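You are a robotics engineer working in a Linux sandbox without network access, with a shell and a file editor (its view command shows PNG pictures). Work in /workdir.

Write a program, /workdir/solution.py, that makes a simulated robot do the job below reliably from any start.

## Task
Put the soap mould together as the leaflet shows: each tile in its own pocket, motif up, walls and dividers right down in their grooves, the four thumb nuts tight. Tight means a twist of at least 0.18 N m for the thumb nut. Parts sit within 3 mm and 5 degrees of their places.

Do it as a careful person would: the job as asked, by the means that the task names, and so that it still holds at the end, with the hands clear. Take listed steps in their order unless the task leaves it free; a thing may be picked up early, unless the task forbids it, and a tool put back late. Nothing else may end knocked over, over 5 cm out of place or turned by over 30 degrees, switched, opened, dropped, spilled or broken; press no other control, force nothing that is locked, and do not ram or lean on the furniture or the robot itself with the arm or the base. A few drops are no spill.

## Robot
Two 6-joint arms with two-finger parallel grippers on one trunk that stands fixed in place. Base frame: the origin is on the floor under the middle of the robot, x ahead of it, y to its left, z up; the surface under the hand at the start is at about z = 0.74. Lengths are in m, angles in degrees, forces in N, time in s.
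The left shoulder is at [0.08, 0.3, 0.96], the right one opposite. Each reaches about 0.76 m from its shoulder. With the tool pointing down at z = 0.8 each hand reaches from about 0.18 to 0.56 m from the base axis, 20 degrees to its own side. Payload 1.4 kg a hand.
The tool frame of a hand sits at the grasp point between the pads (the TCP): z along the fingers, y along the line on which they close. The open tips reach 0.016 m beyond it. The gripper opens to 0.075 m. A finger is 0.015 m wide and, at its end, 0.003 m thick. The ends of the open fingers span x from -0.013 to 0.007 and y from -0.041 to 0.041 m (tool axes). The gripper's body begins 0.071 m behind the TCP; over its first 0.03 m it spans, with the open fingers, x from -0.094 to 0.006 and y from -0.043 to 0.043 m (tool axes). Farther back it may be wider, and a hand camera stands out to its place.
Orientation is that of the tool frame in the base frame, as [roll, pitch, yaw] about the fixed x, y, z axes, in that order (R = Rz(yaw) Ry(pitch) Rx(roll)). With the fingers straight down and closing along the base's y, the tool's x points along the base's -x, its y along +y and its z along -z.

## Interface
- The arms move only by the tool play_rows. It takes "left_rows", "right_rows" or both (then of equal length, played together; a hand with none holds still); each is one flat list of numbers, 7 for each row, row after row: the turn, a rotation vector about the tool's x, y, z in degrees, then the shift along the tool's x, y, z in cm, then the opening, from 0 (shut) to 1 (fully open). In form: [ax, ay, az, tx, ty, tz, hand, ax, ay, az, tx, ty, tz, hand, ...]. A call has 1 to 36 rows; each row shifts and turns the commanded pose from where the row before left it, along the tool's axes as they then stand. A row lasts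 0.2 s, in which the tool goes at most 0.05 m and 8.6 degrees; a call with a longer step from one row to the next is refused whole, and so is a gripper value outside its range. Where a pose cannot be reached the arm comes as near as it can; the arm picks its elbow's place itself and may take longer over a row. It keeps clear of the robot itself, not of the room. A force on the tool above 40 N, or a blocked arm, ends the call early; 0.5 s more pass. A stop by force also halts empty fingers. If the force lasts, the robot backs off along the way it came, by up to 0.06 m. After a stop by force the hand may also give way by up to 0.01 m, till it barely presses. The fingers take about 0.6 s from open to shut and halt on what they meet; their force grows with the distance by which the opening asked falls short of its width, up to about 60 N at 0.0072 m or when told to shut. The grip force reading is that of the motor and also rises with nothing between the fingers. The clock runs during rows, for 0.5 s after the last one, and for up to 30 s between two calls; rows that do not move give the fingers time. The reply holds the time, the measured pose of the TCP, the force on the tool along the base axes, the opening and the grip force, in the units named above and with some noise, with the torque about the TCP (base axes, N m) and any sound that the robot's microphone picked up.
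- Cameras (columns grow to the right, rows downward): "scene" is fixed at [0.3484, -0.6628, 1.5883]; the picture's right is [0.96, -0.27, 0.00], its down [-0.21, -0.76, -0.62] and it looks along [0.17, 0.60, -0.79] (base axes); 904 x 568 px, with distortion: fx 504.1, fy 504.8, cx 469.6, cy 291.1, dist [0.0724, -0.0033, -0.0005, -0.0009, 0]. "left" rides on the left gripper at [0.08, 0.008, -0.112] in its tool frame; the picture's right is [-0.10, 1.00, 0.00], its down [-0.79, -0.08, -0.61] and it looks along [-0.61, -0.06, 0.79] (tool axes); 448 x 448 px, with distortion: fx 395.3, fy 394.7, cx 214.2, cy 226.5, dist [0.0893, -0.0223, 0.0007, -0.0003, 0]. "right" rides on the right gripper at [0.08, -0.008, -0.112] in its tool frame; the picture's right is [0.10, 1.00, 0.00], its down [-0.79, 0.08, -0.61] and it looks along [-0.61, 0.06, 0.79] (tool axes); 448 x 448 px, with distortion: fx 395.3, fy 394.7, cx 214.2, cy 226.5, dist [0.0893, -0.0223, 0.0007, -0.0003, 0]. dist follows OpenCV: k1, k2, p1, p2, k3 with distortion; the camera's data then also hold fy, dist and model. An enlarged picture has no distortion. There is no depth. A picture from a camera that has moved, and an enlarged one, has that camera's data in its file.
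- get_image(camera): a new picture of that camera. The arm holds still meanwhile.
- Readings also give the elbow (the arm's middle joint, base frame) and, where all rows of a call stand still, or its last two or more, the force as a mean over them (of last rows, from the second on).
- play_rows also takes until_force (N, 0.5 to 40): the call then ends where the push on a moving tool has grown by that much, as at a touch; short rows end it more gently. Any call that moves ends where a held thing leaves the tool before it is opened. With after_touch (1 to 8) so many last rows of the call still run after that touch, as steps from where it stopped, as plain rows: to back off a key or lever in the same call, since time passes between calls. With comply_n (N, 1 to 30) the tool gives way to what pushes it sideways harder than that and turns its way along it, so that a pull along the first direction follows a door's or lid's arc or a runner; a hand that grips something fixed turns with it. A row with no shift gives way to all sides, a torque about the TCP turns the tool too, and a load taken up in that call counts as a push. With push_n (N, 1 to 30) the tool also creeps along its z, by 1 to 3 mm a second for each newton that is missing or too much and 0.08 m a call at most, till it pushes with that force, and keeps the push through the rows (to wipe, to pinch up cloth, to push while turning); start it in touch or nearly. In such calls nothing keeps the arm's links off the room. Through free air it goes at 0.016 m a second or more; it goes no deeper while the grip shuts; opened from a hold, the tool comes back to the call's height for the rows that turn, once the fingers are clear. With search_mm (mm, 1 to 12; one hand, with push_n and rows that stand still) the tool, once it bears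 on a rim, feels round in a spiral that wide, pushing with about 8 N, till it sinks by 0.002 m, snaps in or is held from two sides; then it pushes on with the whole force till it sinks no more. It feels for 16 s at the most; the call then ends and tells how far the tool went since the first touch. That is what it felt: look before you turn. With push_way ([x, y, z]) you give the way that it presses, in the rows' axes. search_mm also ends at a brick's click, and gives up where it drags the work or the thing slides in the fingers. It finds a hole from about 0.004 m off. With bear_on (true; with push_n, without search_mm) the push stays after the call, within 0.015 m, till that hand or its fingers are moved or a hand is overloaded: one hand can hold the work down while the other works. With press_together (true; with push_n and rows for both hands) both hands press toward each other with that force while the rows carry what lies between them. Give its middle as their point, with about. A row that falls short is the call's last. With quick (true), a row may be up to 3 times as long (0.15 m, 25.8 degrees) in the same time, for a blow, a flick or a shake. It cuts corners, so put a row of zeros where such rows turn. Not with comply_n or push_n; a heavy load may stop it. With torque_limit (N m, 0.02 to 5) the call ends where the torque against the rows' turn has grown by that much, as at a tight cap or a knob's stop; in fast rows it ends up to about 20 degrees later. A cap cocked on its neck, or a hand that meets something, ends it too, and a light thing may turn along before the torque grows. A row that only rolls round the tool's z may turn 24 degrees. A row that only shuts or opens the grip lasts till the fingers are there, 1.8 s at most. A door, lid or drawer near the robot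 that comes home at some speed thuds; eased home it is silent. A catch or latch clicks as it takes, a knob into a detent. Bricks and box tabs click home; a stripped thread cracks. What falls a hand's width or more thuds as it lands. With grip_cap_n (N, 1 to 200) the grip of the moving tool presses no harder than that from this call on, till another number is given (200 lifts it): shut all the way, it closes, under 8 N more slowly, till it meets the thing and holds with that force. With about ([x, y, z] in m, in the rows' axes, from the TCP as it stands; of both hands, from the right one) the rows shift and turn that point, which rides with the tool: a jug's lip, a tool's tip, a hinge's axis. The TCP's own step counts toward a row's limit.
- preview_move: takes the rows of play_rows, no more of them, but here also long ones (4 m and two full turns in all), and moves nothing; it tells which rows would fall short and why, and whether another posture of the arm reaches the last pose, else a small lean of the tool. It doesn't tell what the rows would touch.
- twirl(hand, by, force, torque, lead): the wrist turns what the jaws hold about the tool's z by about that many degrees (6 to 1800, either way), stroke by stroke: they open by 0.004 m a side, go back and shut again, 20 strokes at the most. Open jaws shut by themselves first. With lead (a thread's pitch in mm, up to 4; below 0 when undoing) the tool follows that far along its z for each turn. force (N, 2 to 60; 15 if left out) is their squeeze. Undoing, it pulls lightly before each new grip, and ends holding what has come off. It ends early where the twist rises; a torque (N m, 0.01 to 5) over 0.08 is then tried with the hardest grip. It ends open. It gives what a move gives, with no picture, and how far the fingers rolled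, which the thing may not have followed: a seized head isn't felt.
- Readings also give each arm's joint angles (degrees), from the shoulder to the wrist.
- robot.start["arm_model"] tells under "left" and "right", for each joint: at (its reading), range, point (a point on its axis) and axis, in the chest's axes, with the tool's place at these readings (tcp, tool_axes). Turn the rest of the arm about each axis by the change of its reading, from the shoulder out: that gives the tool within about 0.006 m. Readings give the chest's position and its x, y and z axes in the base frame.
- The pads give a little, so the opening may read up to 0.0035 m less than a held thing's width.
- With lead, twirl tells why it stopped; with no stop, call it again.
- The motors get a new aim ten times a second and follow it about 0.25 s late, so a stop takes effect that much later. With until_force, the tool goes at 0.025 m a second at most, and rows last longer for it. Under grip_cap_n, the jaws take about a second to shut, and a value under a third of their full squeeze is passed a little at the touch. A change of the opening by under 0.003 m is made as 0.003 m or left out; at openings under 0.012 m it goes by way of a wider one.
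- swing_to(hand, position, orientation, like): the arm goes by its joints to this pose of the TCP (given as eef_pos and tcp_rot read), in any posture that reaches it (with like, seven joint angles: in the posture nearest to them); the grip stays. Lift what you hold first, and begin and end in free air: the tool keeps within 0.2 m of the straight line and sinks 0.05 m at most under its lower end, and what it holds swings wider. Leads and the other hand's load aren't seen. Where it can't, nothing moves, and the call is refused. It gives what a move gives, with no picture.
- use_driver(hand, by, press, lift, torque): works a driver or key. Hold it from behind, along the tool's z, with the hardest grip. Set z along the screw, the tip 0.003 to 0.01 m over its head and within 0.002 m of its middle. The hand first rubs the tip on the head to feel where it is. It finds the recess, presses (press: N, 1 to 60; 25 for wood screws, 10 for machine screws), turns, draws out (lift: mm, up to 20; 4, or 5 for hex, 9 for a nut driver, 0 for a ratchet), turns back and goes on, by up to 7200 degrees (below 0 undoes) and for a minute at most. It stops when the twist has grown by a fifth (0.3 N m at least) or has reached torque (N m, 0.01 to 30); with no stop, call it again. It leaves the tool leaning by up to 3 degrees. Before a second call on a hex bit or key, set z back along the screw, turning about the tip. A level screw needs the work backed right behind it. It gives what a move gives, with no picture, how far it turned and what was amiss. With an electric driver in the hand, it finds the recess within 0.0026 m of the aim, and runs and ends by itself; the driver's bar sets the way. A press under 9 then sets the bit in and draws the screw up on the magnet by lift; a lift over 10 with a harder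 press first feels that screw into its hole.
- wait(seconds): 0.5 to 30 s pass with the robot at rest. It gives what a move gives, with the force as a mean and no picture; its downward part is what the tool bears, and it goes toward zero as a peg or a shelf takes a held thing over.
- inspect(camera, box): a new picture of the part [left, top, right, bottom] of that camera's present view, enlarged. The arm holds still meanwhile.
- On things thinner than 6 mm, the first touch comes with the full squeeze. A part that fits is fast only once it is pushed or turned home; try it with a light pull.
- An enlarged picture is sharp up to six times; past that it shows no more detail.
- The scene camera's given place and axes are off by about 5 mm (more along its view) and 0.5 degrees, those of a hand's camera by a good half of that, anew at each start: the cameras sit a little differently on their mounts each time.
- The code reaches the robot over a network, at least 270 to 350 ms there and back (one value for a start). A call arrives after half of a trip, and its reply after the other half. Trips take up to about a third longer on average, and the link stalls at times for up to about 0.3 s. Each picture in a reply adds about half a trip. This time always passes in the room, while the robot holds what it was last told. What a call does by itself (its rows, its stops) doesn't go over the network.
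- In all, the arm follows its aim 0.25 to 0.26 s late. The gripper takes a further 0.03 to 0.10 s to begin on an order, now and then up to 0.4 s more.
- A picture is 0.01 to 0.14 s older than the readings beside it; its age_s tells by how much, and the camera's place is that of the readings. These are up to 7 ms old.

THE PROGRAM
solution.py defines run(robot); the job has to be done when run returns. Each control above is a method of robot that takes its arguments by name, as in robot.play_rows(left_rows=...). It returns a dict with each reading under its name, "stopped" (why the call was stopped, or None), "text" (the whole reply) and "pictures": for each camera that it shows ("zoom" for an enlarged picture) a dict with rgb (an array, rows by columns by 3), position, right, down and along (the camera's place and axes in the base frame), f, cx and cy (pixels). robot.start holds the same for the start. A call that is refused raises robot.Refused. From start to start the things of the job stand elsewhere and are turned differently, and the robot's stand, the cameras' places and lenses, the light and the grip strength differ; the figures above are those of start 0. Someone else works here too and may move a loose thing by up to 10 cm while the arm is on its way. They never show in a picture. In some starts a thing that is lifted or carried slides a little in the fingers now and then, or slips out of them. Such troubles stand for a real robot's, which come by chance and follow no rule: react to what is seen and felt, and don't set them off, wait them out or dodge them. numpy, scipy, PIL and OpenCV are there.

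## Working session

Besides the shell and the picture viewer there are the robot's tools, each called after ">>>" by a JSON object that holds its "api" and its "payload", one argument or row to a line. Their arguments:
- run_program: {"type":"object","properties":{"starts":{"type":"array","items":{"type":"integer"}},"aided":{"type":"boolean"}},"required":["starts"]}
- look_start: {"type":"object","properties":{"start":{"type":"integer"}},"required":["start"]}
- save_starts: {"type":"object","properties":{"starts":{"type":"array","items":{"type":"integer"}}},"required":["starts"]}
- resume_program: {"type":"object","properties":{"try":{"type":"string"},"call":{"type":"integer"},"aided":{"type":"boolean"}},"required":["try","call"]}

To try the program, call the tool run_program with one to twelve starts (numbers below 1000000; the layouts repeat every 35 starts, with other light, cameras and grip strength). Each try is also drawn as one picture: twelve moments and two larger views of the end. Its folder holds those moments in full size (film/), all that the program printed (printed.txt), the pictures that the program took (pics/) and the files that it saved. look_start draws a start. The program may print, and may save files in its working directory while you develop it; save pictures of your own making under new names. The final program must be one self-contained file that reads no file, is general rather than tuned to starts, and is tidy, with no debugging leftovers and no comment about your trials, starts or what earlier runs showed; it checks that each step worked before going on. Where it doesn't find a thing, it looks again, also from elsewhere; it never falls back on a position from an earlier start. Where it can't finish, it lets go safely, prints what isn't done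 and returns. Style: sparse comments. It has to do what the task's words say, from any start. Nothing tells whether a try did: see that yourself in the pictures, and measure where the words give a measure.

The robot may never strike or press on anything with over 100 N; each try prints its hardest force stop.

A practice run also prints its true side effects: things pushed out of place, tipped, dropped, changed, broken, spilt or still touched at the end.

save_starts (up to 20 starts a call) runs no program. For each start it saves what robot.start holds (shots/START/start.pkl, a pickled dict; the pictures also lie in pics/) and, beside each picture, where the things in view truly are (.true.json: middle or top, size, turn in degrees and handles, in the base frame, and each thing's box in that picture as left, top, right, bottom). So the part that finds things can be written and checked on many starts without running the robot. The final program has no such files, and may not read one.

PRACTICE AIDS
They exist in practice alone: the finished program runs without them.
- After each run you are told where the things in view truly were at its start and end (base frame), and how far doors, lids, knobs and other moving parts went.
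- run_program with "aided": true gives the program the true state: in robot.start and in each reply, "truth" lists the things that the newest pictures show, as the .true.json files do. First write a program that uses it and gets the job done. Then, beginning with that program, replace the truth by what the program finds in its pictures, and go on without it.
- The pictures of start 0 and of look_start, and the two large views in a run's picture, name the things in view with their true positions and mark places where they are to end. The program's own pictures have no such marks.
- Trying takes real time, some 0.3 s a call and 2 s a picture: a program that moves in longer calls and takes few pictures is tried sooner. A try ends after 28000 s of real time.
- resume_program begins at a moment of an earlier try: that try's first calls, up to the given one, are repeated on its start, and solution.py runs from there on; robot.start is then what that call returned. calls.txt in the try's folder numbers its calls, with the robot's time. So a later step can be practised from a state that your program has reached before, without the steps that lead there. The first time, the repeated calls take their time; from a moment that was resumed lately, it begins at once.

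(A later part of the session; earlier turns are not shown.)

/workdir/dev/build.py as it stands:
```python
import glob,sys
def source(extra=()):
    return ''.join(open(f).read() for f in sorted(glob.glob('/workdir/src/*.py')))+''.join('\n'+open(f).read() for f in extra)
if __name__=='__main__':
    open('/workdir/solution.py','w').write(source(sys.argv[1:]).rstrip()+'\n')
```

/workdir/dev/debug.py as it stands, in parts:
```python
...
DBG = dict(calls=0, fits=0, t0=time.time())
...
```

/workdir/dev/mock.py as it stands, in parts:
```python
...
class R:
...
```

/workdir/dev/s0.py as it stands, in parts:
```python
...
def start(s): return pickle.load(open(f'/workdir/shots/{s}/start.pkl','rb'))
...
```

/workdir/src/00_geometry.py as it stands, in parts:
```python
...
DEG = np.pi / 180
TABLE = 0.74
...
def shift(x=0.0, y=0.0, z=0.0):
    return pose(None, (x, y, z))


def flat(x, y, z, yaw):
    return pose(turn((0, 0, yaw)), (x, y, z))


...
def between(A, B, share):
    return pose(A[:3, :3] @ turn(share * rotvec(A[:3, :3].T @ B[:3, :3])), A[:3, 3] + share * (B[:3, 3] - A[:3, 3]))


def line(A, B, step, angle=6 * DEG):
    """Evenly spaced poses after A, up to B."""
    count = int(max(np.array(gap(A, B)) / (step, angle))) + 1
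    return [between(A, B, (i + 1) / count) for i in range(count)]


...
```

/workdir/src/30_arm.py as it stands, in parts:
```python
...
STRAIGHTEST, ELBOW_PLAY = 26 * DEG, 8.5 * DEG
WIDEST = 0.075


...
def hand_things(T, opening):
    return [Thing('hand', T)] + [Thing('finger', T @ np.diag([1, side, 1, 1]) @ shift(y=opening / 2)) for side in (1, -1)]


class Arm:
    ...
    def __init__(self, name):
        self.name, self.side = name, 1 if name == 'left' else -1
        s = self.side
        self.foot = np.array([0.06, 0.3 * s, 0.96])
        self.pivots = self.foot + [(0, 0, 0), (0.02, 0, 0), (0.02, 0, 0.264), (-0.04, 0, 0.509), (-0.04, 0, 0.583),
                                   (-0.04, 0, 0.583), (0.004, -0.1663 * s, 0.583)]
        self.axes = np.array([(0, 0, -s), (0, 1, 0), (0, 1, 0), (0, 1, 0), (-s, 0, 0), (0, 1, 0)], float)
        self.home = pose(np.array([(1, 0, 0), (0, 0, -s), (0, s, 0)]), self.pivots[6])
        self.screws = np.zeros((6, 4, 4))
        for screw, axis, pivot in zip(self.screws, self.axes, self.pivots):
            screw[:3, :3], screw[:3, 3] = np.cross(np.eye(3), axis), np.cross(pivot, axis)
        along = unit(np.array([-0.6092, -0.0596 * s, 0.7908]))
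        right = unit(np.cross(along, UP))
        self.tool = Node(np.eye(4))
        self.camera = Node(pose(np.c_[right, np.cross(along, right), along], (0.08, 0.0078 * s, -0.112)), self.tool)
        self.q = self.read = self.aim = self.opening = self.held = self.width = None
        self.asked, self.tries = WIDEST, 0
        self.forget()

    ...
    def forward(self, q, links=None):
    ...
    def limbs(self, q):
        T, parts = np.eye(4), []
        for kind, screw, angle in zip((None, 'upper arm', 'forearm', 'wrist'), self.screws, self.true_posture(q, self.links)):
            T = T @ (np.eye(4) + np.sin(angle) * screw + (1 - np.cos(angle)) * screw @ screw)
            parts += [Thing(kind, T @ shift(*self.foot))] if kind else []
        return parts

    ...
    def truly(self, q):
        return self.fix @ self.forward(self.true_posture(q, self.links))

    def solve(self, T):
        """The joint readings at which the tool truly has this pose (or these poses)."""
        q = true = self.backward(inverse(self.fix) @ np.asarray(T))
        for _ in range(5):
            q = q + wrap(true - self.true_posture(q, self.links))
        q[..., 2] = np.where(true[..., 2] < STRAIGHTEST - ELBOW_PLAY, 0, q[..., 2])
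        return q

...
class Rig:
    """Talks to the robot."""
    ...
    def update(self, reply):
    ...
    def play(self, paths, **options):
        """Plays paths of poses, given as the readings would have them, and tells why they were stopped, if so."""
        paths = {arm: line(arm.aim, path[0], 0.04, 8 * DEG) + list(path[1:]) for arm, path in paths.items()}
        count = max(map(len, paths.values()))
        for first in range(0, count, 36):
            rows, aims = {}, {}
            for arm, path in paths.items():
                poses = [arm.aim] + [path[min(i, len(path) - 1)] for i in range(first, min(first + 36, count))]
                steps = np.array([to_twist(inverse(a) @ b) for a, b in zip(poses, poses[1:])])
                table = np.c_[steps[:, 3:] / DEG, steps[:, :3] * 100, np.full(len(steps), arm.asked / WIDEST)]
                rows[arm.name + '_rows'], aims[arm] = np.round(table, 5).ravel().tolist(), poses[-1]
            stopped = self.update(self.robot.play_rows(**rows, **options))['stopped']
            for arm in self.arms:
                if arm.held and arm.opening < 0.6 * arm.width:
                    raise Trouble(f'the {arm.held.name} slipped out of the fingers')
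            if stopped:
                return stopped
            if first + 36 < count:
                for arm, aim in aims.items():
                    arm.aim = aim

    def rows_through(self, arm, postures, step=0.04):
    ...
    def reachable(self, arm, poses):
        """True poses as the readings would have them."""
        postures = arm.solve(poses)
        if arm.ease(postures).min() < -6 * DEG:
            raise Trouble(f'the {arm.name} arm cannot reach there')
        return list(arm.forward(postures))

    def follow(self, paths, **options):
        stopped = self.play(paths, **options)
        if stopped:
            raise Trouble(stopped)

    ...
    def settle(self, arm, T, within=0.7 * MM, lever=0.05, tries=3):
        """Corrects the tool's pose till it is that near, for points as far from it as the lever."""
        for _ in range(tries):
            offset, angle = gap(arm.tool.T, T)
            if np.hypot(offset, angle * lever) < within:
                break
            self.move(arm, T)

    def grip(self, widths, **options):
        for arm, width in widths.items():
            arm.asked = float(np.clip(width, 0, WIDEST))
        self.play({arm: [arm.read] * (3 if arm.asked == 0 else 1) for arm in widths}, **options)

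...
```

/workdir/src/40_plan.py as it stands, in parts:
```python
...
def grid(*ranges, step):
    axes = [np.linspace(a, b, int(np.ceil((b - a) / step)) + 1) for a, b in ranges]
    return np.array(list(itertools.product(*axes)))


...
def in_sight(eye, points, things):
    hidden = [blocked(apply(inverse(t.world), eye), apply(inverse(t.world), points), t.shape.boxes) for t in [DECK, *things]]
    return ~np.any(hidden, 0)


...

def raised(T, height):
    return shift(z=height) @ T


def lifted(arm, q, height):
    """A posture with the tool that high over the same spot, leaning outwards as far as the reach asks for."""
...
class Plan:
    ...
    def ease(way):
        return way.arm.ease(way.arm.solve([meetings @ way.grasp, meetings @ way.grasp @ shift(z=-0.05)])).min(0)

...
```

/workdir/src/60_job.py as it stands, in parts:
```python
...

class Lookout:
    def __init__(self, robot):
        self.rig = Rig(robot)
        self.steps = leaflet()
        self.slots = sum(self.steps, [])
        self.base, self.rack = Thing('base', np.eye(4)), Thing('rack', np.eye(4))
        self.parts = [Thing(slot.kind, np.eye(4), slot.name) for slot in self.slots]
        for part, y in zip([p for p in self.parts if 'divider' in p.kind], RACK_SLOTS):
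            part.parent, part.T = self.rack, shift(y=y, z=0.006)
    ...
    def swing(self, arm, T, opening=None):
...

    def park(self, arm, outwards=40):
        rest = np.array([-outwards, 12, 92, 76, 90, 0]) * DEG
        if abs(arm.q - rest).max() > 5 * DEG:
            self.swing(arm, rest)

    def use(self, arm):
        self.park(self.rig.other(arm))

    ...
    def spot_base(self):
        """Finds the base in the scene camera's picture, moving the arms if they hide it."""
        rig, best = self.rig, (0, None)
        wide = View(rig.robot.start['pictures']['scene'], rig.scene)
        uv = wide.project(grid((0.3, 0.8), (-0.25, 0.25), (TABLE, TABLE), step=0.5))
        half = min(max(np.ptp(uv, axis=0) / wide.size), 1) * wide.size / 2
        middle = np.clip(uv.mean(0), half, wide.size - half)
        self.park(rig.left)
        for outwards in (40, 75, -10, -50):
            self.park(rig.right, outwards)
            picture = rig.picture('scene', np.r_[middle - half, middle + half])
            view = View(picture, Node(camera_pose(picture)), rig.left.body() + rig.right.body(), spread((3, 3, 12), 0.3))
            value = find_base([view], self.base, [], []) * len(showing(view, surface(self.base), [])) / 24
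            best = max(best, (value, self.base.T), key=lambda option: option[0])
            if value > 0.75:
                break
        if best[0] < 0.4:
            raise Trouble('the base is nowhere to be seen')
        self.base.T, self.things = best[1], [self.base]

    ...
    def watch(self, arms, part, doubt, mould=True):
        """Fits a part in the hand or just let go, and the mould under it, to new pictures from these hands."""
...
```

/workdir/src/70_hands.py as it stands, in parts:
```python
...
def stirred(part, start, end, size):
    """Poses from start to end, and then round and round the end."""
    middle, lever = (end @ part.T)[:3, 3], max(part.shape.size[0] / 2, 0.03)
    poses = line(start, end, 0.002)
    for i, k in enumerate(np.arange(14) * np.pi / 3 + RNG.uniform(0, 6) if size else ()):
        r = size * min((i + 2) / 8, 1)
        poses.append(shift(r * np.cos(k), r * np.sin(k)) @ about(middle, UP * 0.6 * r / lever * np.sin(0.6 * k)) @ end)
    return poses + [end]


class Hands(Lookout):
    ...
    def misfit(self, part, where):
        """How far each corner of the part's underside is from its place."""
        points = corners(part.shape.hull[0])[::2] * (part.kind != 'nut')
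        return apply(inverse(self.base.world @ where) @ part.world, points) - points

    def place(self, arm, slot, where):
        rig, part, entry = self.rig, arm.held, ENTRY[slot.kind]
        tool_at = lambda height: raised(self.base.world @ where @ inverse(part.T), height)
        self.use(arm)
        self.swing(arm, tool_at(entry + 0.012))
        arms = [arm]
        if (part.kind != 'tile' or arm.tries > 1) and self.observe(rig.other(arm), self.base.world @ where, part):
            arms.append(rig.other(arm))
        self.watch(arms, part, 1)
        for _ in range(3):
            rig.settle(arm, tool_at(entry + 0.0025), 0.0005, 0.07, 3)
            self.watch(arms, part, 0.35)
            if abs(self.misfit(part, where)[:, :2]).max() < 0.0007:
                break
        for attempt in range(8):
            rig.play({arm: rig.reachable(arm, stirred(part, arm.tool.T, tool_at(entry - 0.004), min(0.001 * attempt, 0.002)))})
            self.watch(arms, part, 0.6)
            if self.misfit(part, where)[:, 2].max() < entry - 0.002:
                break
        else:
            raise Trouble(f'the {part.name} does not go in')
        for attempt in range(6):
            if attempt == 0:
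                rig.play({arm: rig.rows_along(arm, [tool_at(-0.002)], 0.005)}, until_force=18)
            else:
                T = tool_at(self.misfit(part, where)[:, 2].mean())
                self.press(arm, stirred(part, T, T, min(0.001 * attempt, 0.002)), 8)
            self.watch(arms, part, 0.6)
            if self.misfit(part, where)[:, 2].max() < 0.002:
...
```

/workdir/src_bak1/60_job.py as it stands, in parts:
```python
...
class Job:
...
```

```bash
cd /workdir && grep -v "^ *$" runs/030_start0/printed.txt | cut -c1-170 | head -60
```

```text
[127 1s] resumed /workdir/runs/028_start0/ck/127.pkl
[129 6s]  fit watch 0.86/592 yellow 0.87/131 [-0.4  0.  -0.7 -0.2 -1.  -0. ]|base 0.85/461 [ 3.4 -0.5  0.   0.   0.  -0.3] [ 0.1  0.8  1.   0.1  0.3 -0. ]
[129 6s] up [-0.01 -0.56 -1.76  2.31 -0.   -0.01]
[131 9s] up2 dq [-0.1 -0.1  0.6 -0.3  0.   0. ] read [-0.7 -0.9 -1.5] true [-0.79 -0.96 -1.5 ] play [-0.19 -0.19 -0.04]
[133 11s] up2 dq [ 0.  -0.5  0.9 -0.5  0.   0. ] read [-0.5 -0.6  0.6] true [-0.24 -0.71  0.98] play [ 0.04 -0.32  0.35]
[135 14s] up2 dq [ 0.1 -0.2  0.2  0.   0.   0.1] read [-0.3  1.   1.5] true [ 0.7  -0.01  2.19] play [ 0.93 -1.11  0.73]
[137 17s] up6 dq [ 0.1 -0.2  0.6 -0.3  0.   0.1] read [-1.1  0.1 -0.6] true [-0.3  -0.81 -0.37] play [ 0.64 -1.03  0.19]
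[139 19s] up6 dq [ 0.1 -0.4  0.8 -0.4  0.   0.1] read [-1.  -0.1  0. ] true [-0.39 -0.87  0.48] play [ 0.39 -0.93  0.44]
[141 22s] up6 dq [ 0.  -0.5  0.7 -0.3  0.   0.1] read [-1.  -0.2  0.9] true [-0.27 -0.86  1.19] play [ 0.56 -0.79  0.29]
[143 24s] j2 dq [ 0.2 -0.7  1.1 -0.7  0.4  0.7] read [-0.5  0.4  1. ] true [-0.26  0.51  1.74] play [-0.04 -0.08  0.7 ]
[145 26s] j2 dq [ 0.2 -0.7  1.2 -0.8  0.7  0.6] read [-0.3 -0.3  0.2] true [-0.2  -0.36  0.57] play [-0.2  -0.23  0.28]
[147 28s] j2 dq [ 0.3 -0.5  0.7 -0.4  0.8  0.6] read [-0.6  0.2  0.7] true [-0.44  0.29  1.17] play [-0.04  0.03  0.37]
[149 31s] j6 dq [ 0.1 -0.7  1.2 -0.9  0.5  0.7] read [-0.1 -0.2  0.1] true [ 0.01 -0.12  0.57] play [-0.16 -0.08  0.42]
[151 34s] j6 dq [ 0.3 -0.7  1.6 -1.   0.8  0.8] read [-1.5 -0.3 -1.4] true [-1.42 -0.49 -1.02] play [-0.31 -0.4   0.23]
[153 37s] j6 dq [ 0.2 -0.6  1.1 -0.9  0.6  0.6] read [-0.2  0.6  0.3] true [0.28 0.48 1.02] play [ 0.22 -0.29  0.68]
[155 39s] k2 dq [-0.1 -0.6  1.3 -1.1  0.1 -0.2] read [ 0.7 -0.7 -0.6] true [ 2.25 -2.7   0.31] play [ 1.28 -2.25  0.9 ]
[157 41s] k2 dq [ 0.  -0.4  0.8 -0.8  0.4 -0.1] read [ 1.  -0.4 -0.1] true [ 2.07 -2.07  0.42] play [ 0.91 -1.81  0.5 ]
[159 44s] k2 dq [ 0.1 -0.6  1.3 -0.9  0.3 -0.1] read [-0.7 -0.2 -0.5] true [ 0.73 -2.58 -0.32] play [ 1.12 -2.61  0.12]
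[161 47s] k6 dq [ 0.  -0.6  1.3 -1.   0.3  0.1] read [-0.3 -0.9 -1.2] true [ 1.57 -2.96 -0.42] play [ 1.58 -2.24  0.71]
[163 50s] k6 dq [ 0.  -0.5  1.2 -0.9  0.2  0. ] read [ 0.1 -1.1 -0.9] true [ 1.92 -3.11 -0.15] play [ 1.54 -2.24  0.67]
[165 53s] k6 dq [ 0.  -0.5  1.  -0.7  0.3 -0.1] read [ 0.4 -1.1 -0.1] true [ 2.11 -3.12  0.6 ] play [ 1.48 -2.22  0.63]
[167 55s] j1 dq [ 0.2 -0.5  1.4 -1.   0.8  0.5] read [-0.6 -0.9 -2.1] true [-0.47 -1.02 -1.66] play [-0.19 -0.31  0.27]
[169 57s] k1 dq [ 0.  -0.7  1.5 -1.4  0.4 -0.2] read [ 1.  -0.9 -0.1] true [ 2.93 -2.79  0.6 ] play [ 1.59 -2.19  0.64]
[171 59s] j1 dq [ 0.  -0.4  0.9 -0.7  0.5  0.2] read [ 0.7 -0.9 -0.4] true [ 1.2  -0.95  0.27] play [ 0.32 -0.22  0.61]
[173 61s] k1 dq [ 0.  -0.8  1.8 -1.3  0.4  0. ] read [-0.4 -1.2 -0.5] true [ 1.4  -3.3  -0.07] play [ 1.4  -2.46  0.34]
[174 62s] hold dq [ 0.1 -0.8  1.8 -1.3  0.4  0. ]
[175 64s] hold dq [ 0.1 -0.8  1.8 -1.3  0.4  0. ]
[176 65s] hold dq [ 0.1 -0.8  1.8 -1.3  0.4  0. ]
                                                                                                                                                                          
```

```bash
cd /workdir && python - <<'E'
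import re
def sub(f,a,b):
    s=open(f).read(); assert s.count(a)==1,(f,a,s.count(a)); open(f,'w').write(s.replace(a,b))
f='src/30_arm.py'
sub(f,"WIDEST = 0.075\n","SLACK = np.array([0.7, 0.6, 0.8, 1.2, 1.6, 1.5]) * DEG\nWIDEST = 0.075\n")
sub(f,"self.q = self.read = self.aim = self.opening","self.q = self.read = self.aim = self.aimed = self.opening")
sub(f,"""            stopped = self.update(self.robot.play_rows(**rows, **options))['stopped']
""","""            stopped = self.update(self.robot.play_rows(**rows, **options))['stopped']
            for arm, aim in aims.items():
                arm.aimed = arm.read if stopped else aim
""")
sub(f,"""            if first + 36 < count:
                for arm, aim in aims.items():
                    arm.aim = aim
""","""            for arm in aims if first + 36 < count else ():
                arm.aim = arm.aimed
""")
sub(f,"""    def grip(self, widths""","""    def way_in(self, arm, T):
        \"\"\"Poses that lead up and come down to this one from the same side in every joint, so that friction and play act alike.\"\"\"
        q, above = arm.solve([T, raised(T, 0.01)])
        way = (above - q) * (0, 1, 1, 1, 0, 0)
        way = np.where(way < 0, -1, 1) * np.maximum(abs(way), SLACK)
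        clear = [raised(arm.aim, T[2, 3] - arm.tool.T[2, 3] + 0.004)] * int(arm.tool.T[2, 3] < T[2, 3])
        return clear + line(clear[0] if clear else arm.aim, arm.forward(q + way), 0.02) + list(arm.forward(q + np.outer((1, 0.5, 0), way)))

    def trim(self, arm, share):
        \"\"\"Lets the next move make up for only a share of the last one's error, and hardly press any harder.\"\"\"
        arm.aim = between(arm.aimed, arm.read, share)
        arm.aim[2, 3] = min(arm.read[2, 3], arm.aimed[2, 3] + 0.001)

    def grip(self, widths""")
sub('src/40_plan.py','''def raised(T, height):
    return shift(z=height) @ T


''','')
sub('src/00_geometry.py','''def flat(x''','''def raised(T, height):
    return shift(z=height) @ T


def flat(x''')
f='src/70_hands.py'
sub(f,"""        for _ in range(3):
            rig.settle(arm, tool_at(entry + 0.0025), 0.0005, 0.07, 3)
            self.watch(arms, part, 0.35)
            if abs(self.misfit(part, where)[:, :2]).max() < 0.0007:
                break
        for attempt in range(8):
            rig.play({arm: rig.reachable(arm, stirred(part, arm.tool.T, tool_at(entry - 0.004), min(0.001 * attempt, 0.002)))})
            self.watch(arms, part, 0.6)
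            if self.misfit(part, where)[:, 2].max() < entry - 0.002:
                break
        else:
""","""        for height in (0.008, 0.005, 0.005):
            rig.follow({arm: rig.way_in(arm, tool_at(entry + height))})
            self.watch(arms, part, 0.5)
            off = abs(self.misfit(part, where)[:, :2]).max()
            if off < 0.0015:
                break
        for attempt in range(12):
            over = tool_at(entry + 0.003)
            dip = rig.reachable(arm, stirred(part, over, tool_at(entry - 0.005), 0.003 * (attempt % 3 == 2)))
            rig.play({arm: rig.way_in(arm, over) + dip})
            self.watch(arms, part, 0.6)
            rig.trim(arm, 0.7)
            if self.misfit(part, where)[:, 2].max() < entry - 0.002:
                break
        else:
""")
sub(f,"""            off = abs(self.misfit(part, where)[:, :2]).max()
            if off < 0.0015:""","""            if abs(self.misfit(part, where)[:, :2]).max() < 0.0015:""")
sub(f,"poses = line(start, end, 0.002)","poses = line(start, end, 0.003)")
f='src/60_job.py'
sub(f,"""    def park(self, arm, outwards=40):
        rest = np.array([-outwards, 12, 92, 76, 90, 0]) * DEG
        if abs(arm.q - rest).max() > 5 * DEG:
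            self.swing(arm, rest)
""","""    def park(self, arm, outwards=40):
        if abs(arm.q - resting(outwards)).max() > 5 * DEG:
            self.swing(arm, resting(outwards))
""")
sub(f,"""class Lookout:""","""def resting(outwards):
    return np.array([-outwards, 12, 92, 76, 90, 0]) * DEG


class Lookout:""")
sub(f,"""        self.park(rig.left)
        for outwards in (40, 75, -10, -50):
            self.park(rig.right, outwards)
            picture""","""        points = grid((0.32, 0.68), (-0.17, 0.17), (TABLE, TABLE), step=0.04)
        hidden = lambda arm, q: 1 - in_sight(rig.scene.T[:3, 3], points, arm.limbs(q) + hand_things(arm.truly(q), WIDEST)).mean()
        choices = [sorted((40, 60, 80, 15, -10), key=lambda a: hidden(arm, resting(a)) + abs(a - 40) / 400) for arm in rig.arms]
        for choice in zip(*choices):
            for arm, outwards in zip(rig.arms, choice):
                self.park(arm, outwards)
            picture""")
E
python - <<'E'
import sys; sys.path.insert(0,'/workdir/dev')
from mock import *
for n in range(0,35,2):
    j=Job(R(n)); rig=j.rig; points = grid((0.32, 0.68), (-0.17, 0.17), (TABLE, TABLE), step=0.04)
    hidden = lambda arm, q: 1 - in_sight(rig.scene.T[:3, 3], points, arm.limbs(q) + hand_things(arm.truly(q), WIDEST)).mean()
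    print(n,[[int(100*hidden(arm,resting(a))) for a in (-10,15,40,60,80)] for arm in rig.arms],end='; ')
print(rig.right.truly(resting(80))[:3,3],rig.right.truly(resting(60))[:3,3],rig.right.truly(resting(40))[:3,3])
E
```

```text
0 [[0, 0, 0, 0, 0], [55, 68, 1, 0, 0]]; 2 [[0, 0, 0, 0, 0], [65, 100, 31, 0, 0]]; 4 [[49, 85, 100, 42, 0], [0, 0, 0, 0, 0]]; 6 [[4, 4, 4, 4, 4], [24, 37, 39, 62, 98]]; 8 [[0, 0, 0, 0, 0], [53, 90, 86, 29, 0]]; 10 [[0, 0, 0, 0, 0], [0, 0, 0, 0, 0]]; 12 [[50, 70, 95, 100, 30], [0, 0, 0, 0, 0]]; 14 [[82, 46, 13, 2, 0], [0, 0, 0, 0, 0]]; 16 [[0, 0, 0, 0, 0], [54, 81, 100, 55, 0]]; 18 [[0, 0, 0, 0, 0], [72, 29, 3, 0, 0]]; 20 [[17, 44, 75, 81, 34], [0, 0, 0, 0, 0]]; 22 [[84, 74, 52, 32, 24], [0, 0, 0, 0, 0]]; 24 [[29, 75, 100, 59, 0], [0, 0, 0, 0, 0]]; 26 [[27, 69, 41, 0, 0], [0, 0, 0, 0, 0]]; 28 [[18, 52, 87, 69, 7], [0, 0, 0, 0, 0]]; 30 [[30, 63, 83, 100, 30], [0, 0, 0, 0, 0]]; 32 [[24, 62, 91, 59, 0], [0, 0, 0, 0, 0]]; 34 [[53, 81, 100, 57, 0], [0, 0, 0, 0, 0]]; [ 0.109 -0.579  0.974] [ 0.201 -0.545  0.975] [ 0.277 -0.482  0.976]
```

```bash
cd /workdir && cat > dev/ed.py <<'E'
def sub(f,a,b):
    import glob
    f=glob.glob(f'/workdir/src/{f}*')[0] if '/' not in f else f
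    s=open(f).read(); assert s.count(a)==1,(f,a[:60],s.count(a)); open(f,'w').write(s.replace(a,b))
E
PYTHONPATH=dev python - <<'E'
from ed import sub
sub('60',"return np.array([-outwards, 12, 92, 76, 90, 0]) * DEG","return np.array([-outwards, 10, 94, 76, 90, -2 * max(outwards - 40, 0)]) * DEG")
sub('60',"""        points = grid((0.32, 0.68), (-0.17, 0.17), (TABLE, TABLE), step=0.04)
        hidden = lambda arm, q: 1 - in_sight(rig.scene.T[:3, 3], points, arm.limbs(q) + hand_things(arm.truly(q), WIDEST)).mean()
        choices = [sorted((40, 60, 80, 15, -10), key=lambda a: hidden(arm, resting(a)) + abs(a - 40) / 400) for arm in rig.arms]
        for choice in zip(*choices):
            for arm, outwards in zip(rig.arms, choice):
                self.park(arm, outwards)
            picture""","""        arm, points = rig.arms[int(rig.scene.T[1, 3] < 0)], grid((0.32, 0.68), (-0.17, 0.17), (TABLE, TABLE), step=0.04)
        seen = lambda q: in_sight(rig.scene.T[:3, 3], points, arm.limbs(q) + hand_things(arm.truly(q), WIDEST)).mean()
        self.use(arm)
        for outwards in sorted((40, 60, 80, 15, -10, -40), key=lambda a: abs(a - 40) / 400 - seen(resting(a))):
            self.park(arm, outwards)
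            picture""")
sub('70',"""        poses = line(arm.tool.T, raised(arm.tool.T, height), 0.015)
        poses = poses[:np.r_[arm.ease(arm.solve(poses)) > -6 * DEG, False].argmin()]
        if poses:
            self.rig.follow({arm: self.rig.reachable(arm, poses)})
""","""        start = arm.tool.T
        for _ in range(3):
            risen = arm.tool.T[2, 3] - start[2, 3]
            poses = line(raised(start, risen), raised(start, height), 0.015)
            poses = poses[:np.r_[arm.ease(arm.solve(poses)) > -6 * DEG, False].argmin()]
            if poses and risen < height - 0.007:
                self.rig.follow({arm: self.rig.reachable(arm, poses)})
""")
E
cat > dev/o.py <<'E'
DBG['limit']=5000
E
python dev/build.py dev/debug.py dev/main.py dev/o.py
```

```text
(no output)
```

>>> {"api": "run_program", "payload": {
  "starts": [0,24,6,8,14,30]
}}

```text
start 0: the program ran to its end; ended at 1643 s after 944 calls; force stops 0; side effects: none; picture: runs/031_start0/film.png
truly, at the start (base frame, m): mould base middle [0.473, 0.01, 0.786], turned -91.0 degrees; pink motif tile middle [0.427, -0.271, 0.747], turned -91.0 degrees; yellow motif tile middle [0.348, -0.412, 0.747], turned 116.0 degrees; teal motif tile middle [0.441, -0.185, 0.747], turned 20.0 degrees; purple motif tile middle [0.351, -0.167, 0.747], turned -99.0 degrees; orange motif tile middle [0.467, -0.384, 0.747], turned -172.0 degrees; blue motif tile middle [0.33, -0.288, 0.747], turned -3.0 degrees; long wall middle [0.342, 0.332, 0.765], turned -92.0 degrees; end wall middle [0.45, 0.329, 0.765], turned 86.0 degrees; cross divider middle [0.592, 0.322, 0.771], turned -95.0 degrees; clamp bar middle [0.564, -0.263, 0.745], turned -89.0 degrees; long wall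 middle [0.399, 0.298, 0.765], turned 87.0 degrees; end wall middle [0.494, 0.348, 0.765], turned -97.0 degrees; cross divider middle [0.632, 0.319, 0.771], turned -95.0 degrees; clamp bar middle [0.672, -0.072, 0.745], turned 79.0 degrees; long divider middle [0.553, 0.325, 0.771], turned -95.0 degrees
truly, at the end (base frame, m): mould base middle [0.46, 0.01, 0.786], turned -87.0 degrees; pink motif tile middle [0.497, 0.07, 0.762], turned -87.0 degrees; yellow motif tile middle [0.499, 0.013, 0.762], turned 92.0 degrees; teal motif tile middle [0.501, -0.045, 0.762], turned 93.0 degrees; purple motif tile middle [0.419, 0.066, 0.762], turned -88.0 degrees; orange motif tile middle [0.422, 0.009, 0.762], turned -88.0 degrees; blue motif tile middle [0.424, -0.049, 0.762], turned 92.0 degrees; long wall middle [0.544, 0.015, 0.785], turned 93.0 degrees; end wall middle [0.464, -0.078, 0.785], turned 2.0 degrees; cross divider middle [0.462, -0.018, 0.785], turned -177.0 degrees; clamp bar middle [0.465, -0.094, 0.815], turned 2.0 degrees; long wall middle [0.377, 0.007, 0.785], turned -87.0 degrees; end wall middle [0.456, 0.1, 0.785], turned -178.0 degrees; cross divider middle [0.459, 0.039, 0.785], turned 3.0 degrees; clamp bar middle [0.456, 0.114, 0.815], turned 3.0 degrees; long divider middle [0.46, 0.01, 0.785], turned 93.0 degrees
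 tighten the left arm cannot reach there
Trouble: the left arm cannot reach there
[943 2054s] > recover
[943 2054s] > tighten slot nut
[943 2054s] !! in tighten the left arm cannot reach there
Trouble: the left arm cannot reach there
[943 2054s] > recover
Not done: nut is not tight; nut is not in its place; nut is not in its place; nut is not in its place
[944 2056s] END 15 done; MB 221 cpu 155
                                                                                                                                                                                                                                                                                                                                                                                                                                                                                                                                                                                                                                                                                                                                                                                                                                                                                                                                                                                                                                                                                                                                                                                                                                                                                                                                                                                                                                                                                                                                                                                                                                                                                                                                                                                                                                                                                                                                                                                                                                                                                  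                                                                                                  .

start 24: the program ran to its end; ended at 1977 s after 998 calls; force stops 0; side effects: none; picture: runs/031_start24/film.png
truly, at the start (base frame, m): mould base middle [0.411, 0.028, 0.786], turned -79.0 degrees; pink motif tile middle [0.367, -0.293, 0.747], turned -78.0 degrees; yellow motif tile middle [0.246, -0.431, 0.747], turned 57.0 degrees; teal motif tile middle [0.376, -0.21, 0.747], turned 103.0 degrees; purple motif tile middle [0.269, -0.195, 0.747], turned 116.0 degrees; orange motif tile middle [0.406, -0.485, 0.747], turned -80.0 degrees; blue motif tile middle [0.263, -0.307, 0.747], turned -101.0 degrees; long wall middle [0.23, 0.346, 0.765], turned -90.0 degrees; end wall middle [0.341, 0.325, 0.765], turned 79.0 degrees; cross divider middle [0.501, 0.289, 0.771], turned -118.0 degrees; clamp bar middle [0.503, -0.26, 0.745], turned -82.0 degrees; long wall middle [0.291, 0.318, 0.765], turned 92.0 degrees; end wall middle [0.389, 0.344, 0.765], turned -87.0 degrees; cross divider middle [0.537, 0.27, 0.771], turned -118.0 degrees; clamp bar middle [0.592, -0.073, 0.745], turned -97.0 degrees; long divider middle [0.466, 0.307, 0.771], turned -118.0 degrees
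truly, at the end (base frame, m): mould base middle [0.42, 0.008, 0.786], turned -86.0 degrees; pink motif tile middle [0.455, 0.067, 0.762], turned -86.0 degrees; teal motif tile middle [0.462, -0.047, 0.762], turned 94.0 degrees; purple motif tile middle [0.377, 0.062, 0.762], turned 94.0 degrees; blue motif tile middle [0.385, -0.052, 0.762], turned -86.0 degrees; long wall middle [0.503, 0.013, 0.785], turned 94.0 degrees; end wall middle [0.413, 0.097, 0.785], turned -176.0 degrees; cross divider middle [0.418, 0.036, 0.785], turned -176.0 degrees; clamp bar middle [0.426, -0.096, 0.815], turned -176.0 degrees; long wall middle [0.336, 0.003, 0.785], turned -86.0 degrees; end wall middle [0.425, -0.081, 0.785], turned 4.0 degrees; cross divider middle [0.421, -0.02, 0.785], turned -176.0 degrees; clamp bar middle [0.413, 0.111, 0.815], turned -177.0 degrees; long divider middle [0.42, 0.008, 0.785], turned 94.0 degrees; thumb nut middle [0.343, -0.101, 0.827], turned 35.0 degrees; thumb nut middle [0.33, 0.106, 0.827], turned 159.0 degrees
  fit follow_nut 0.56/600 base 0.29/27 [-0.2 -0.6  0.   0.   0.  -0. ] [ 0.  -0.  -0.1  0.1  0.1  0. ]
[980 2947s]  fit follow_nut 0.56/593 base 0.26/25 [ 1.1  1.1  0.   0.   0.  -0.2] [-0.1 -0.   0.4 -0.   0.  -0. ]
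[990 3008s]  fit follow_nut 0.59/591 base 0.27/23 [-0.8 -0.2  0.   0.   0.   0.3] [ 0.   0.  -0.7  0.   0.   0. ]
The mould is put together.
[998 3043s] END 19 done; MB 269 cpu 165
                                                                                                                                                                                                                                                                                                                                                                                                                                                                                                                                                                                                                                                                                                                                                                                                                                                                                                                                                                                                                                                                                                                                                                                                                                                                                                                                                                                                                                                                                                                                                                                                                                                                                                                                                                                                                                                                                                                                                                                                                                                                                                                                                                                    .

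start 6: the program ran to its end; ended at 3994 s after 1464 calls; force stops 0; side effects: none; picture: runs/031_start6/film.png
truly, at the start (base frame, m): mould base middle [0.47, -0.17, 0.786], turned 8.0 degrees; pink motif tile middle [0.387, -0.416, 0.747], turned -107.0 degrees; yellow motif tile middle [0.336, -0.636, 0.747], turned -28.0 degrees; teal motif tile middle [0.37, -0.335, 0.747], turned -95.0 degrees; purple motif tile middle [0.275, -0.381, 0.747], turned -58.0 degrees; orange motif tile middle [0.359, -0.528, 0.747], turned -94.0 degrees; blue motif tile middle [0.242, -0.51, 0.747], turned -97.0 degrees; long wall middle [0.216, 0.126, 0.765], turned -95.0 degrees; end wall middle [0.336, 0.089, 0.765], turned 94.0 degrees; cross divider middle [0.544, 0.113, 0.771], turned -98.0 degrees; clamp bar middle [0.465, -0.418, 0.745], turned -90.0 degrees; long wall middle [0.292, 0.059, 0.765], turned 94.0 degrees; end wall middle [0.409, 0.156, 0.765], turned -102.0 degrees; cross divider middle [0.584, 0.107, 0.771], turned -98.0 degrees; clamp bar middle [0.582, -0.5, 0.745], turned 108.0 degrees; long divider middle [0.504, 0.119, 0.771], turned -98.0 degrees
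truly, at the end (base frame, m): mould base middle [0.47, -0.17, 0.786], turned 8.0 degrees; pink motif tile middle [0.476, -0.208, 0.762], turned -171.0 degrees; yellow motif tile middle [0.464, -0.132, 0.762], turned -172.0 degrees; teal motif tile middle [0.521, -0.123, 0.762], turned -172.0 degrees; purple motif tile middle [0.419, -0.217, 0.762], turned 9.0 degrees; orange motif tile middle [0.359, -0.528, 0.747], turned -94.0 degrees; blue motif tile middle [0.532, -0.2, 0.762], turned 9.0 degrees; long wall middle [0.216, 0.126, 0.765], turned -95.0 degrees; end wall middle [0.336, 0.089, 0.765], turned 94.0 degrees; cross divider middle [0.544, 0.113, 0.771], turned -98.0 degrees; clamp bar middle [0.465, -0.418, 0.745], turned -90.0 degrees; long wall middle [0.292, 0.059, 0.765], turned 94.0 degrees; end wall middle [0.409, 0.156, 0.765], turned -102.0 degrees; cross divider middle [0.584, 0.107, 0.771], turned -98.0 degrees; clamp bar middle [0.582, -0.5, 0.745], turned 108.0 degrees; long divider middle [0.504, 0.119, 0.771], turned -98.0 degrees
in its place; long wall is not in its place; end wall is not in its place; end wall is not in its place; long divider is not in its place; cross divider is not in its place; cross divider is not in its place; bar is not in its place; bar is not in its place; nut is not in its place; nut is not in its place; nut is not in its place; nut is not in its place
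[1464 3119s] END 5 done; MB 281 cpu 498
                                                                                                                                                                                                                                                                                                                                                                                                                                                                                                                                                                                                                                                                                                                                                                                                                                                                                                                                                                                                                                                                                                                                                                                                                                                                                                                                                                                                                                                                                                                                                                                                                                                                                                                                                                                                                                                                                                                                                                                                                                                                                                                                                                                    .

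start 8: the program ran to its end; ended at 1998 s after 1109 calls; force stops 0; side effects: none; picture: runs/031_start8/film.png
truly, at the start (base frame, m): mould base middle [0.46, -0.046, 0.786], turned 86.0 degrees; pink motif tile middle [0.362, -0.429, 0.747], turned 37.0 degrees; yellow motif tile middle [0.249, -0.471, 0.747], turned -48.0 degrees; teal motif tile middle [0.505, -0.305, 0.747], turned -113.0 degrees; purple motif tile middle [0.283, -0.293, 0.747], turned 81.0 degrees; orange motif tile middle [0.268, -0.58, 0.747], turned -95.0 degrees; blue motif tile middle [0.265, -0.371, 0.747], turned -103.0 degrees; long wall middle [0.217, 0.178, 0.765], turned -93.0 degrees; end wall middle [0.445, 0.224, 0.765], turned 88.0 degrees; cross divider middle [0.538, 0.235, 0.771], turned -81.0 degrees; clamp bar middle [0.474, -0.552, 0.745], turned 76.0 degrees; long wall middle [0.277, 0.18, 0.765], turned 83.0 degrees; end wall middle [0.382, 0.256, 0.765], turned -74.0 degrees; cross divider middle [0.578, 0.241, 0.771], turned -81.0 degrees; clamp bar middle [0.604, -0.425, 0.745], turned -87.0 degrees; long divider middle [0.499, 0.229, 0.771], turned -81.0 degrees
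truly, at the end (base frame, m): mould base middle [0.424, -0.017, 0.786], turned 86.0 degrees; teal motif tile middle [0.39, 0.042, 0.762], turned -94.0 degrees; blue motif tile middle [0.467, 0.038, 0.762], turned 86.0 degrees; long wall middle [0.508, -0.022, 0.785], turned 86.0 degrees; end wall middle [0.43, 0.073, 0.785], turned 176.0 degrees; cross divider middle [0.426, 0.012, 0.785], turned -4.0 degrees; clamp bar middle [0.432, 0.088, 0.815], turned 176.0 degrees; long wall middle [0.341, -0.011, 0.785], turned -94.0 degrees; end wall middle [0.419, -0.106, 0.785], turned -4.0 degrees; cross divider middle [0.423, -0.045, 0.785], turned -4.0 degrees; clamp bar middle [0.418, -0.121, 0.815], turned -4.0 degrees; long divider middle [0.424, -0.016, 0.785], turned -93.0 degrees; thumb nut middle [0.348, 0.092, 0.827], turned 6.0 degrees; thumb nut middle [0.334, -0.115, 0.827], turned -92.0 degrees; thumb nut middle [0.5, -0.127, 0.827], turned -34.0 degrees; thumb nut middle [0.514, 0.081, 0.833], turned 137.0 degrees
08 2907s] > recover
[1108 2907s] > tighten slot nut
[1108 2907s] !! in tighten the left arm cannot reach there
Trouble: the left arm cannot reach there
[1108 2907s] > recover
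[1108 2907s] > tighten slot nut
[1108 2907s] !! in tighten the left arm cannot reach there
Trouble: the left arm cannot reach there
[1108 2907s] > recover
Not done: nut is not tight
[1109 2909s] END 18 done; MB 280 cpu 153
                                                                                                                                                                                                                                                                                                                                                                                                                                                                                                                                                                                                                                                                                                                                                                                                                                                                                                                                                                                                                                                                                                                                                                                                                                                                                                                                                                                                                                                                                                                                                                                                                                                                                                                                                                                                                                                                                                                                                                                                                                                                                                                                                                                    .

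start 14: the program ran to its end; ended at 2049 s after 925 calls; force stops 0; side effects: none; picture: runs/031_start14/film.png
truly, at the start (base frame, m): mould base middle [0.458, 0.078, 0.786], turned -89.0 degrees; pink motif tile middle [0.408, -0.24, 0.747], turned -84.0 degrees; yellow motif tile middle [0.297, -0.434, 0.747], turned -59.0 degrees; teal motif tile middle [0.382, -0.116, 0.747], turned -64.0 degrees; purple motif tile middle [0.277, -0.156, 0.747], turned 96.0 degrees; orange motif tile middle [0.44, -0.405, 0.747], turned -18.0 degrees; blue motif tile middle [0.298, -0.235, 0.747], turned -93.0 degrees; long wall middle [0.275, 0.358, 0.765], turned -95.0 degrees; end wall middle [0.399, 0.366, 0.765], turned 86.0 degrees; cross divider middle [0.637, 0.338, 0.771], turned -58.0 degrees; clamp bar middle [0.5, -0.175, 0.745], turned -100.0 degrees; long wall middle [0.336, 0.378, 0.765], turned 85.0 degrees; end wall middle [0.455, 0.406, 0.765], turned -91.0 degrees; cross divider middle [0.671, 0.359, 0.771], turned -58.0 degrees; clamp bar middle [0.636, -0.164, 0.745], turned -104.0 degrees; long divider middle [0.603, 0.317, 0.771], turned -58.0 degrees
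truly, at the end (base frame, m): mould base middle [0.408, 0.079, 0.786], turned -70.0 degrees; pink motif tile middle [0.424, 0.146, 0.762], turned -69.0 degrees; yellow motif tile middle [0.444, 0.092, 0.762], turned -69.0 degrees; teal motif tile middle [0.464, 0.039, 0.762], turned -70.0 degrees; purple motif tile middle [0.351, 0.119, 0.762], turned -69.0 degrees; orange motif tile middle [0.372, 0.065, 0.762], turned -70.0 degrees; blue motif tile middle [0.392, 0.012, 0.762], turned -70.0 degrees; long wall middle [0.486, 0.108, 0.785], turned 110.0 degrees; end wall middle [0.377, 0.162, 0.785], turned -159.0 degrees; cross divider middle [0.639, 0.339, 0.771], turned -59.0 degrees; clamp bar middle [0.5, -0.175, 0.745], turned -100.0 degrees; long wall middle [0.33, 0.05, 0.785], turned -70.0 degrees; end wall middle [0.439, -0.005, 0.785], turned 20.0 degrees; cross divider middle [0.674, 0.36, 0.771], turned -59.0 degrees; clamp bar middle [0.636, -0.164, 0.745], turned -104.0 degrees; long divider middle [0.334, -0.393, 0.765], turned -22.0 degrees
0.86/185 long divider 0.86/185 [ 1.  -0.4  0.   0.  -0.   0.3] [-0.2 -0.   0.6 -0.2  0.  -0. ]
Not done: long divider is not in its place; cross divider is not in its place; cross divider is not in its place; bar is not in its place; bar is not in its place; nut is not in its place; nut is not in its place; nut is not in its place; nut is not in its place
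[925 2145s] END 10 done; MB 282 cpu 229
                                                                                                                                                                                                                                                                                                                                                                                                                                                                                                                                                                                                                                                                                                                                                                                                                                                                                                                                                                                                                                                                                                                                                                                                                                                                                                                                                                                                                                                                                                                                                                                                                                                                                                                                                                                                                                                                                                                                                                                                                                                                                                                                                                                    .

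start 30: the program ran to its end; ended at 2602 s after 1271 calls; force stops 0; side effects: none; picture: runs/031_start30/film.png
truly, at the start (base frame, m): mould base middle [0.411, 0.027, 0.786], turned -92.0 degrees; pink motif tile middle [0.36, -0.271, 0.747], turned -110.0 degrees; yellow motif tile middle [0.237, -0.458, 0.747], turned -27.0 degrees; teal motif tile middle [0.397, -0.157, 0.747], turned -77.0 degrees; purple motif tile middle [0.244, -0.191, 0.747], turned -107.0 degrees; orange motif tile middle [0.354, -0.382, 0.747], turned 36.0 degrees; blue motif tile middle [0.254, -0.298, 0.747], turned 174.0 degrees; long wall middle [0.223, 0.301, 0.765], turned 80.0 degrees; end wall middle [0.345, 0.367, 0.765], turned 84.0 degrees; cross divider middle [0.555, 0.344, 0.771], turned -57.0 degrees; clamp bar middle [0.55, -0.319, 0.745], turned 72.0 degrees; long wall middle [0.294, 0.324, 0.765], turned 87.0 degrees; end wall middle [0.409, 0.284, 0.765], turned -70.0 degrees; cross divider middle [0.588, 0.366, 0.771], turned -57.0 degrees; clamp bar middle [0.598, -0.026, 0.745], turned 92.0 degrees; long divider middle [0.521, 0.322, 0.771], turned -57.0 degrees
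truly, at the end (base frame, m): mould base middle [0.411, 0.028, 0.786], turned -92.0 degrees; pink motif tile middle [0.452, 0.083, 0.762], turned -93.0 degrees; yellow motif tile middle [0.449, 0.026, 0.762], turned -92.0 degrees; teal motif tile middle [0.447, -0.031, 0.762], turned -92.0 degrees; purple motif tile middle [0.374, 0.086, 0.762], turned -92.0 degrees; orange motif tile middle [0.372, 0.029, 0.762], turned 88.0 degrees; blue motif tile middle [0.37, -0.028, 0.762], turned 88.0 degrees; long wall middle [0.328, 0.031, 0.785], turned -92.0 degrees; end wall middle [0.408, -0.062, 0.785], turned -2.0 degrees; cross divider middle [0.409, -0.001, 0.785], turned -2.0 degrees; clamp bar middle [0.408, -0.077, 0.815], turned -3.0 degrees; long wall middle [0.494, 0.024, 0.785], turned 88.0 degrees; end wall middle [0.415, 0.116, 0.785], turned 177.0 degrees; cross divider middle [0.413, 0.056, 0.785], turned -3.0 degrees; clamp bar middle [0.414, 0.131, 0.815], turned -3.0 degrees; long divider middle [0.411, 0.028, 0.785], turned -92.0 degrees
 0.93/75 [-0.5  0.6  0.   0.   0.  -0. ] [-0.   0.   0.3 -0.1 -0.  -0. ]
[1263 3397s]  fit follow_nut 0.70/550 base 0.91/76 [-0.2 -0.3  0.   0.   0.   0. ] [ 0.   0.   0.2 -0.  -0.   0. ]
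[1268 3430s] STOPPED play_rows stopped in row 8 (right hand): the torque grew by the amount asked; the commanded pose is now the measured one
The mould is put together.
[1271 3435s] END 19 done; MB 277 cpu 209
                                                                                                                                                                                                                                                                                                                                                                                                                                                                                                                                                                                                                                                                                                                                                                                                                                                                                                                                                                                                                                                                                                                                                                                                                                                                                                                                                                                                                                                                                                                                                                                                                                                                                                                                                                                                                                                                                                                                                                                                                                                                                                                                                                                    .
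```

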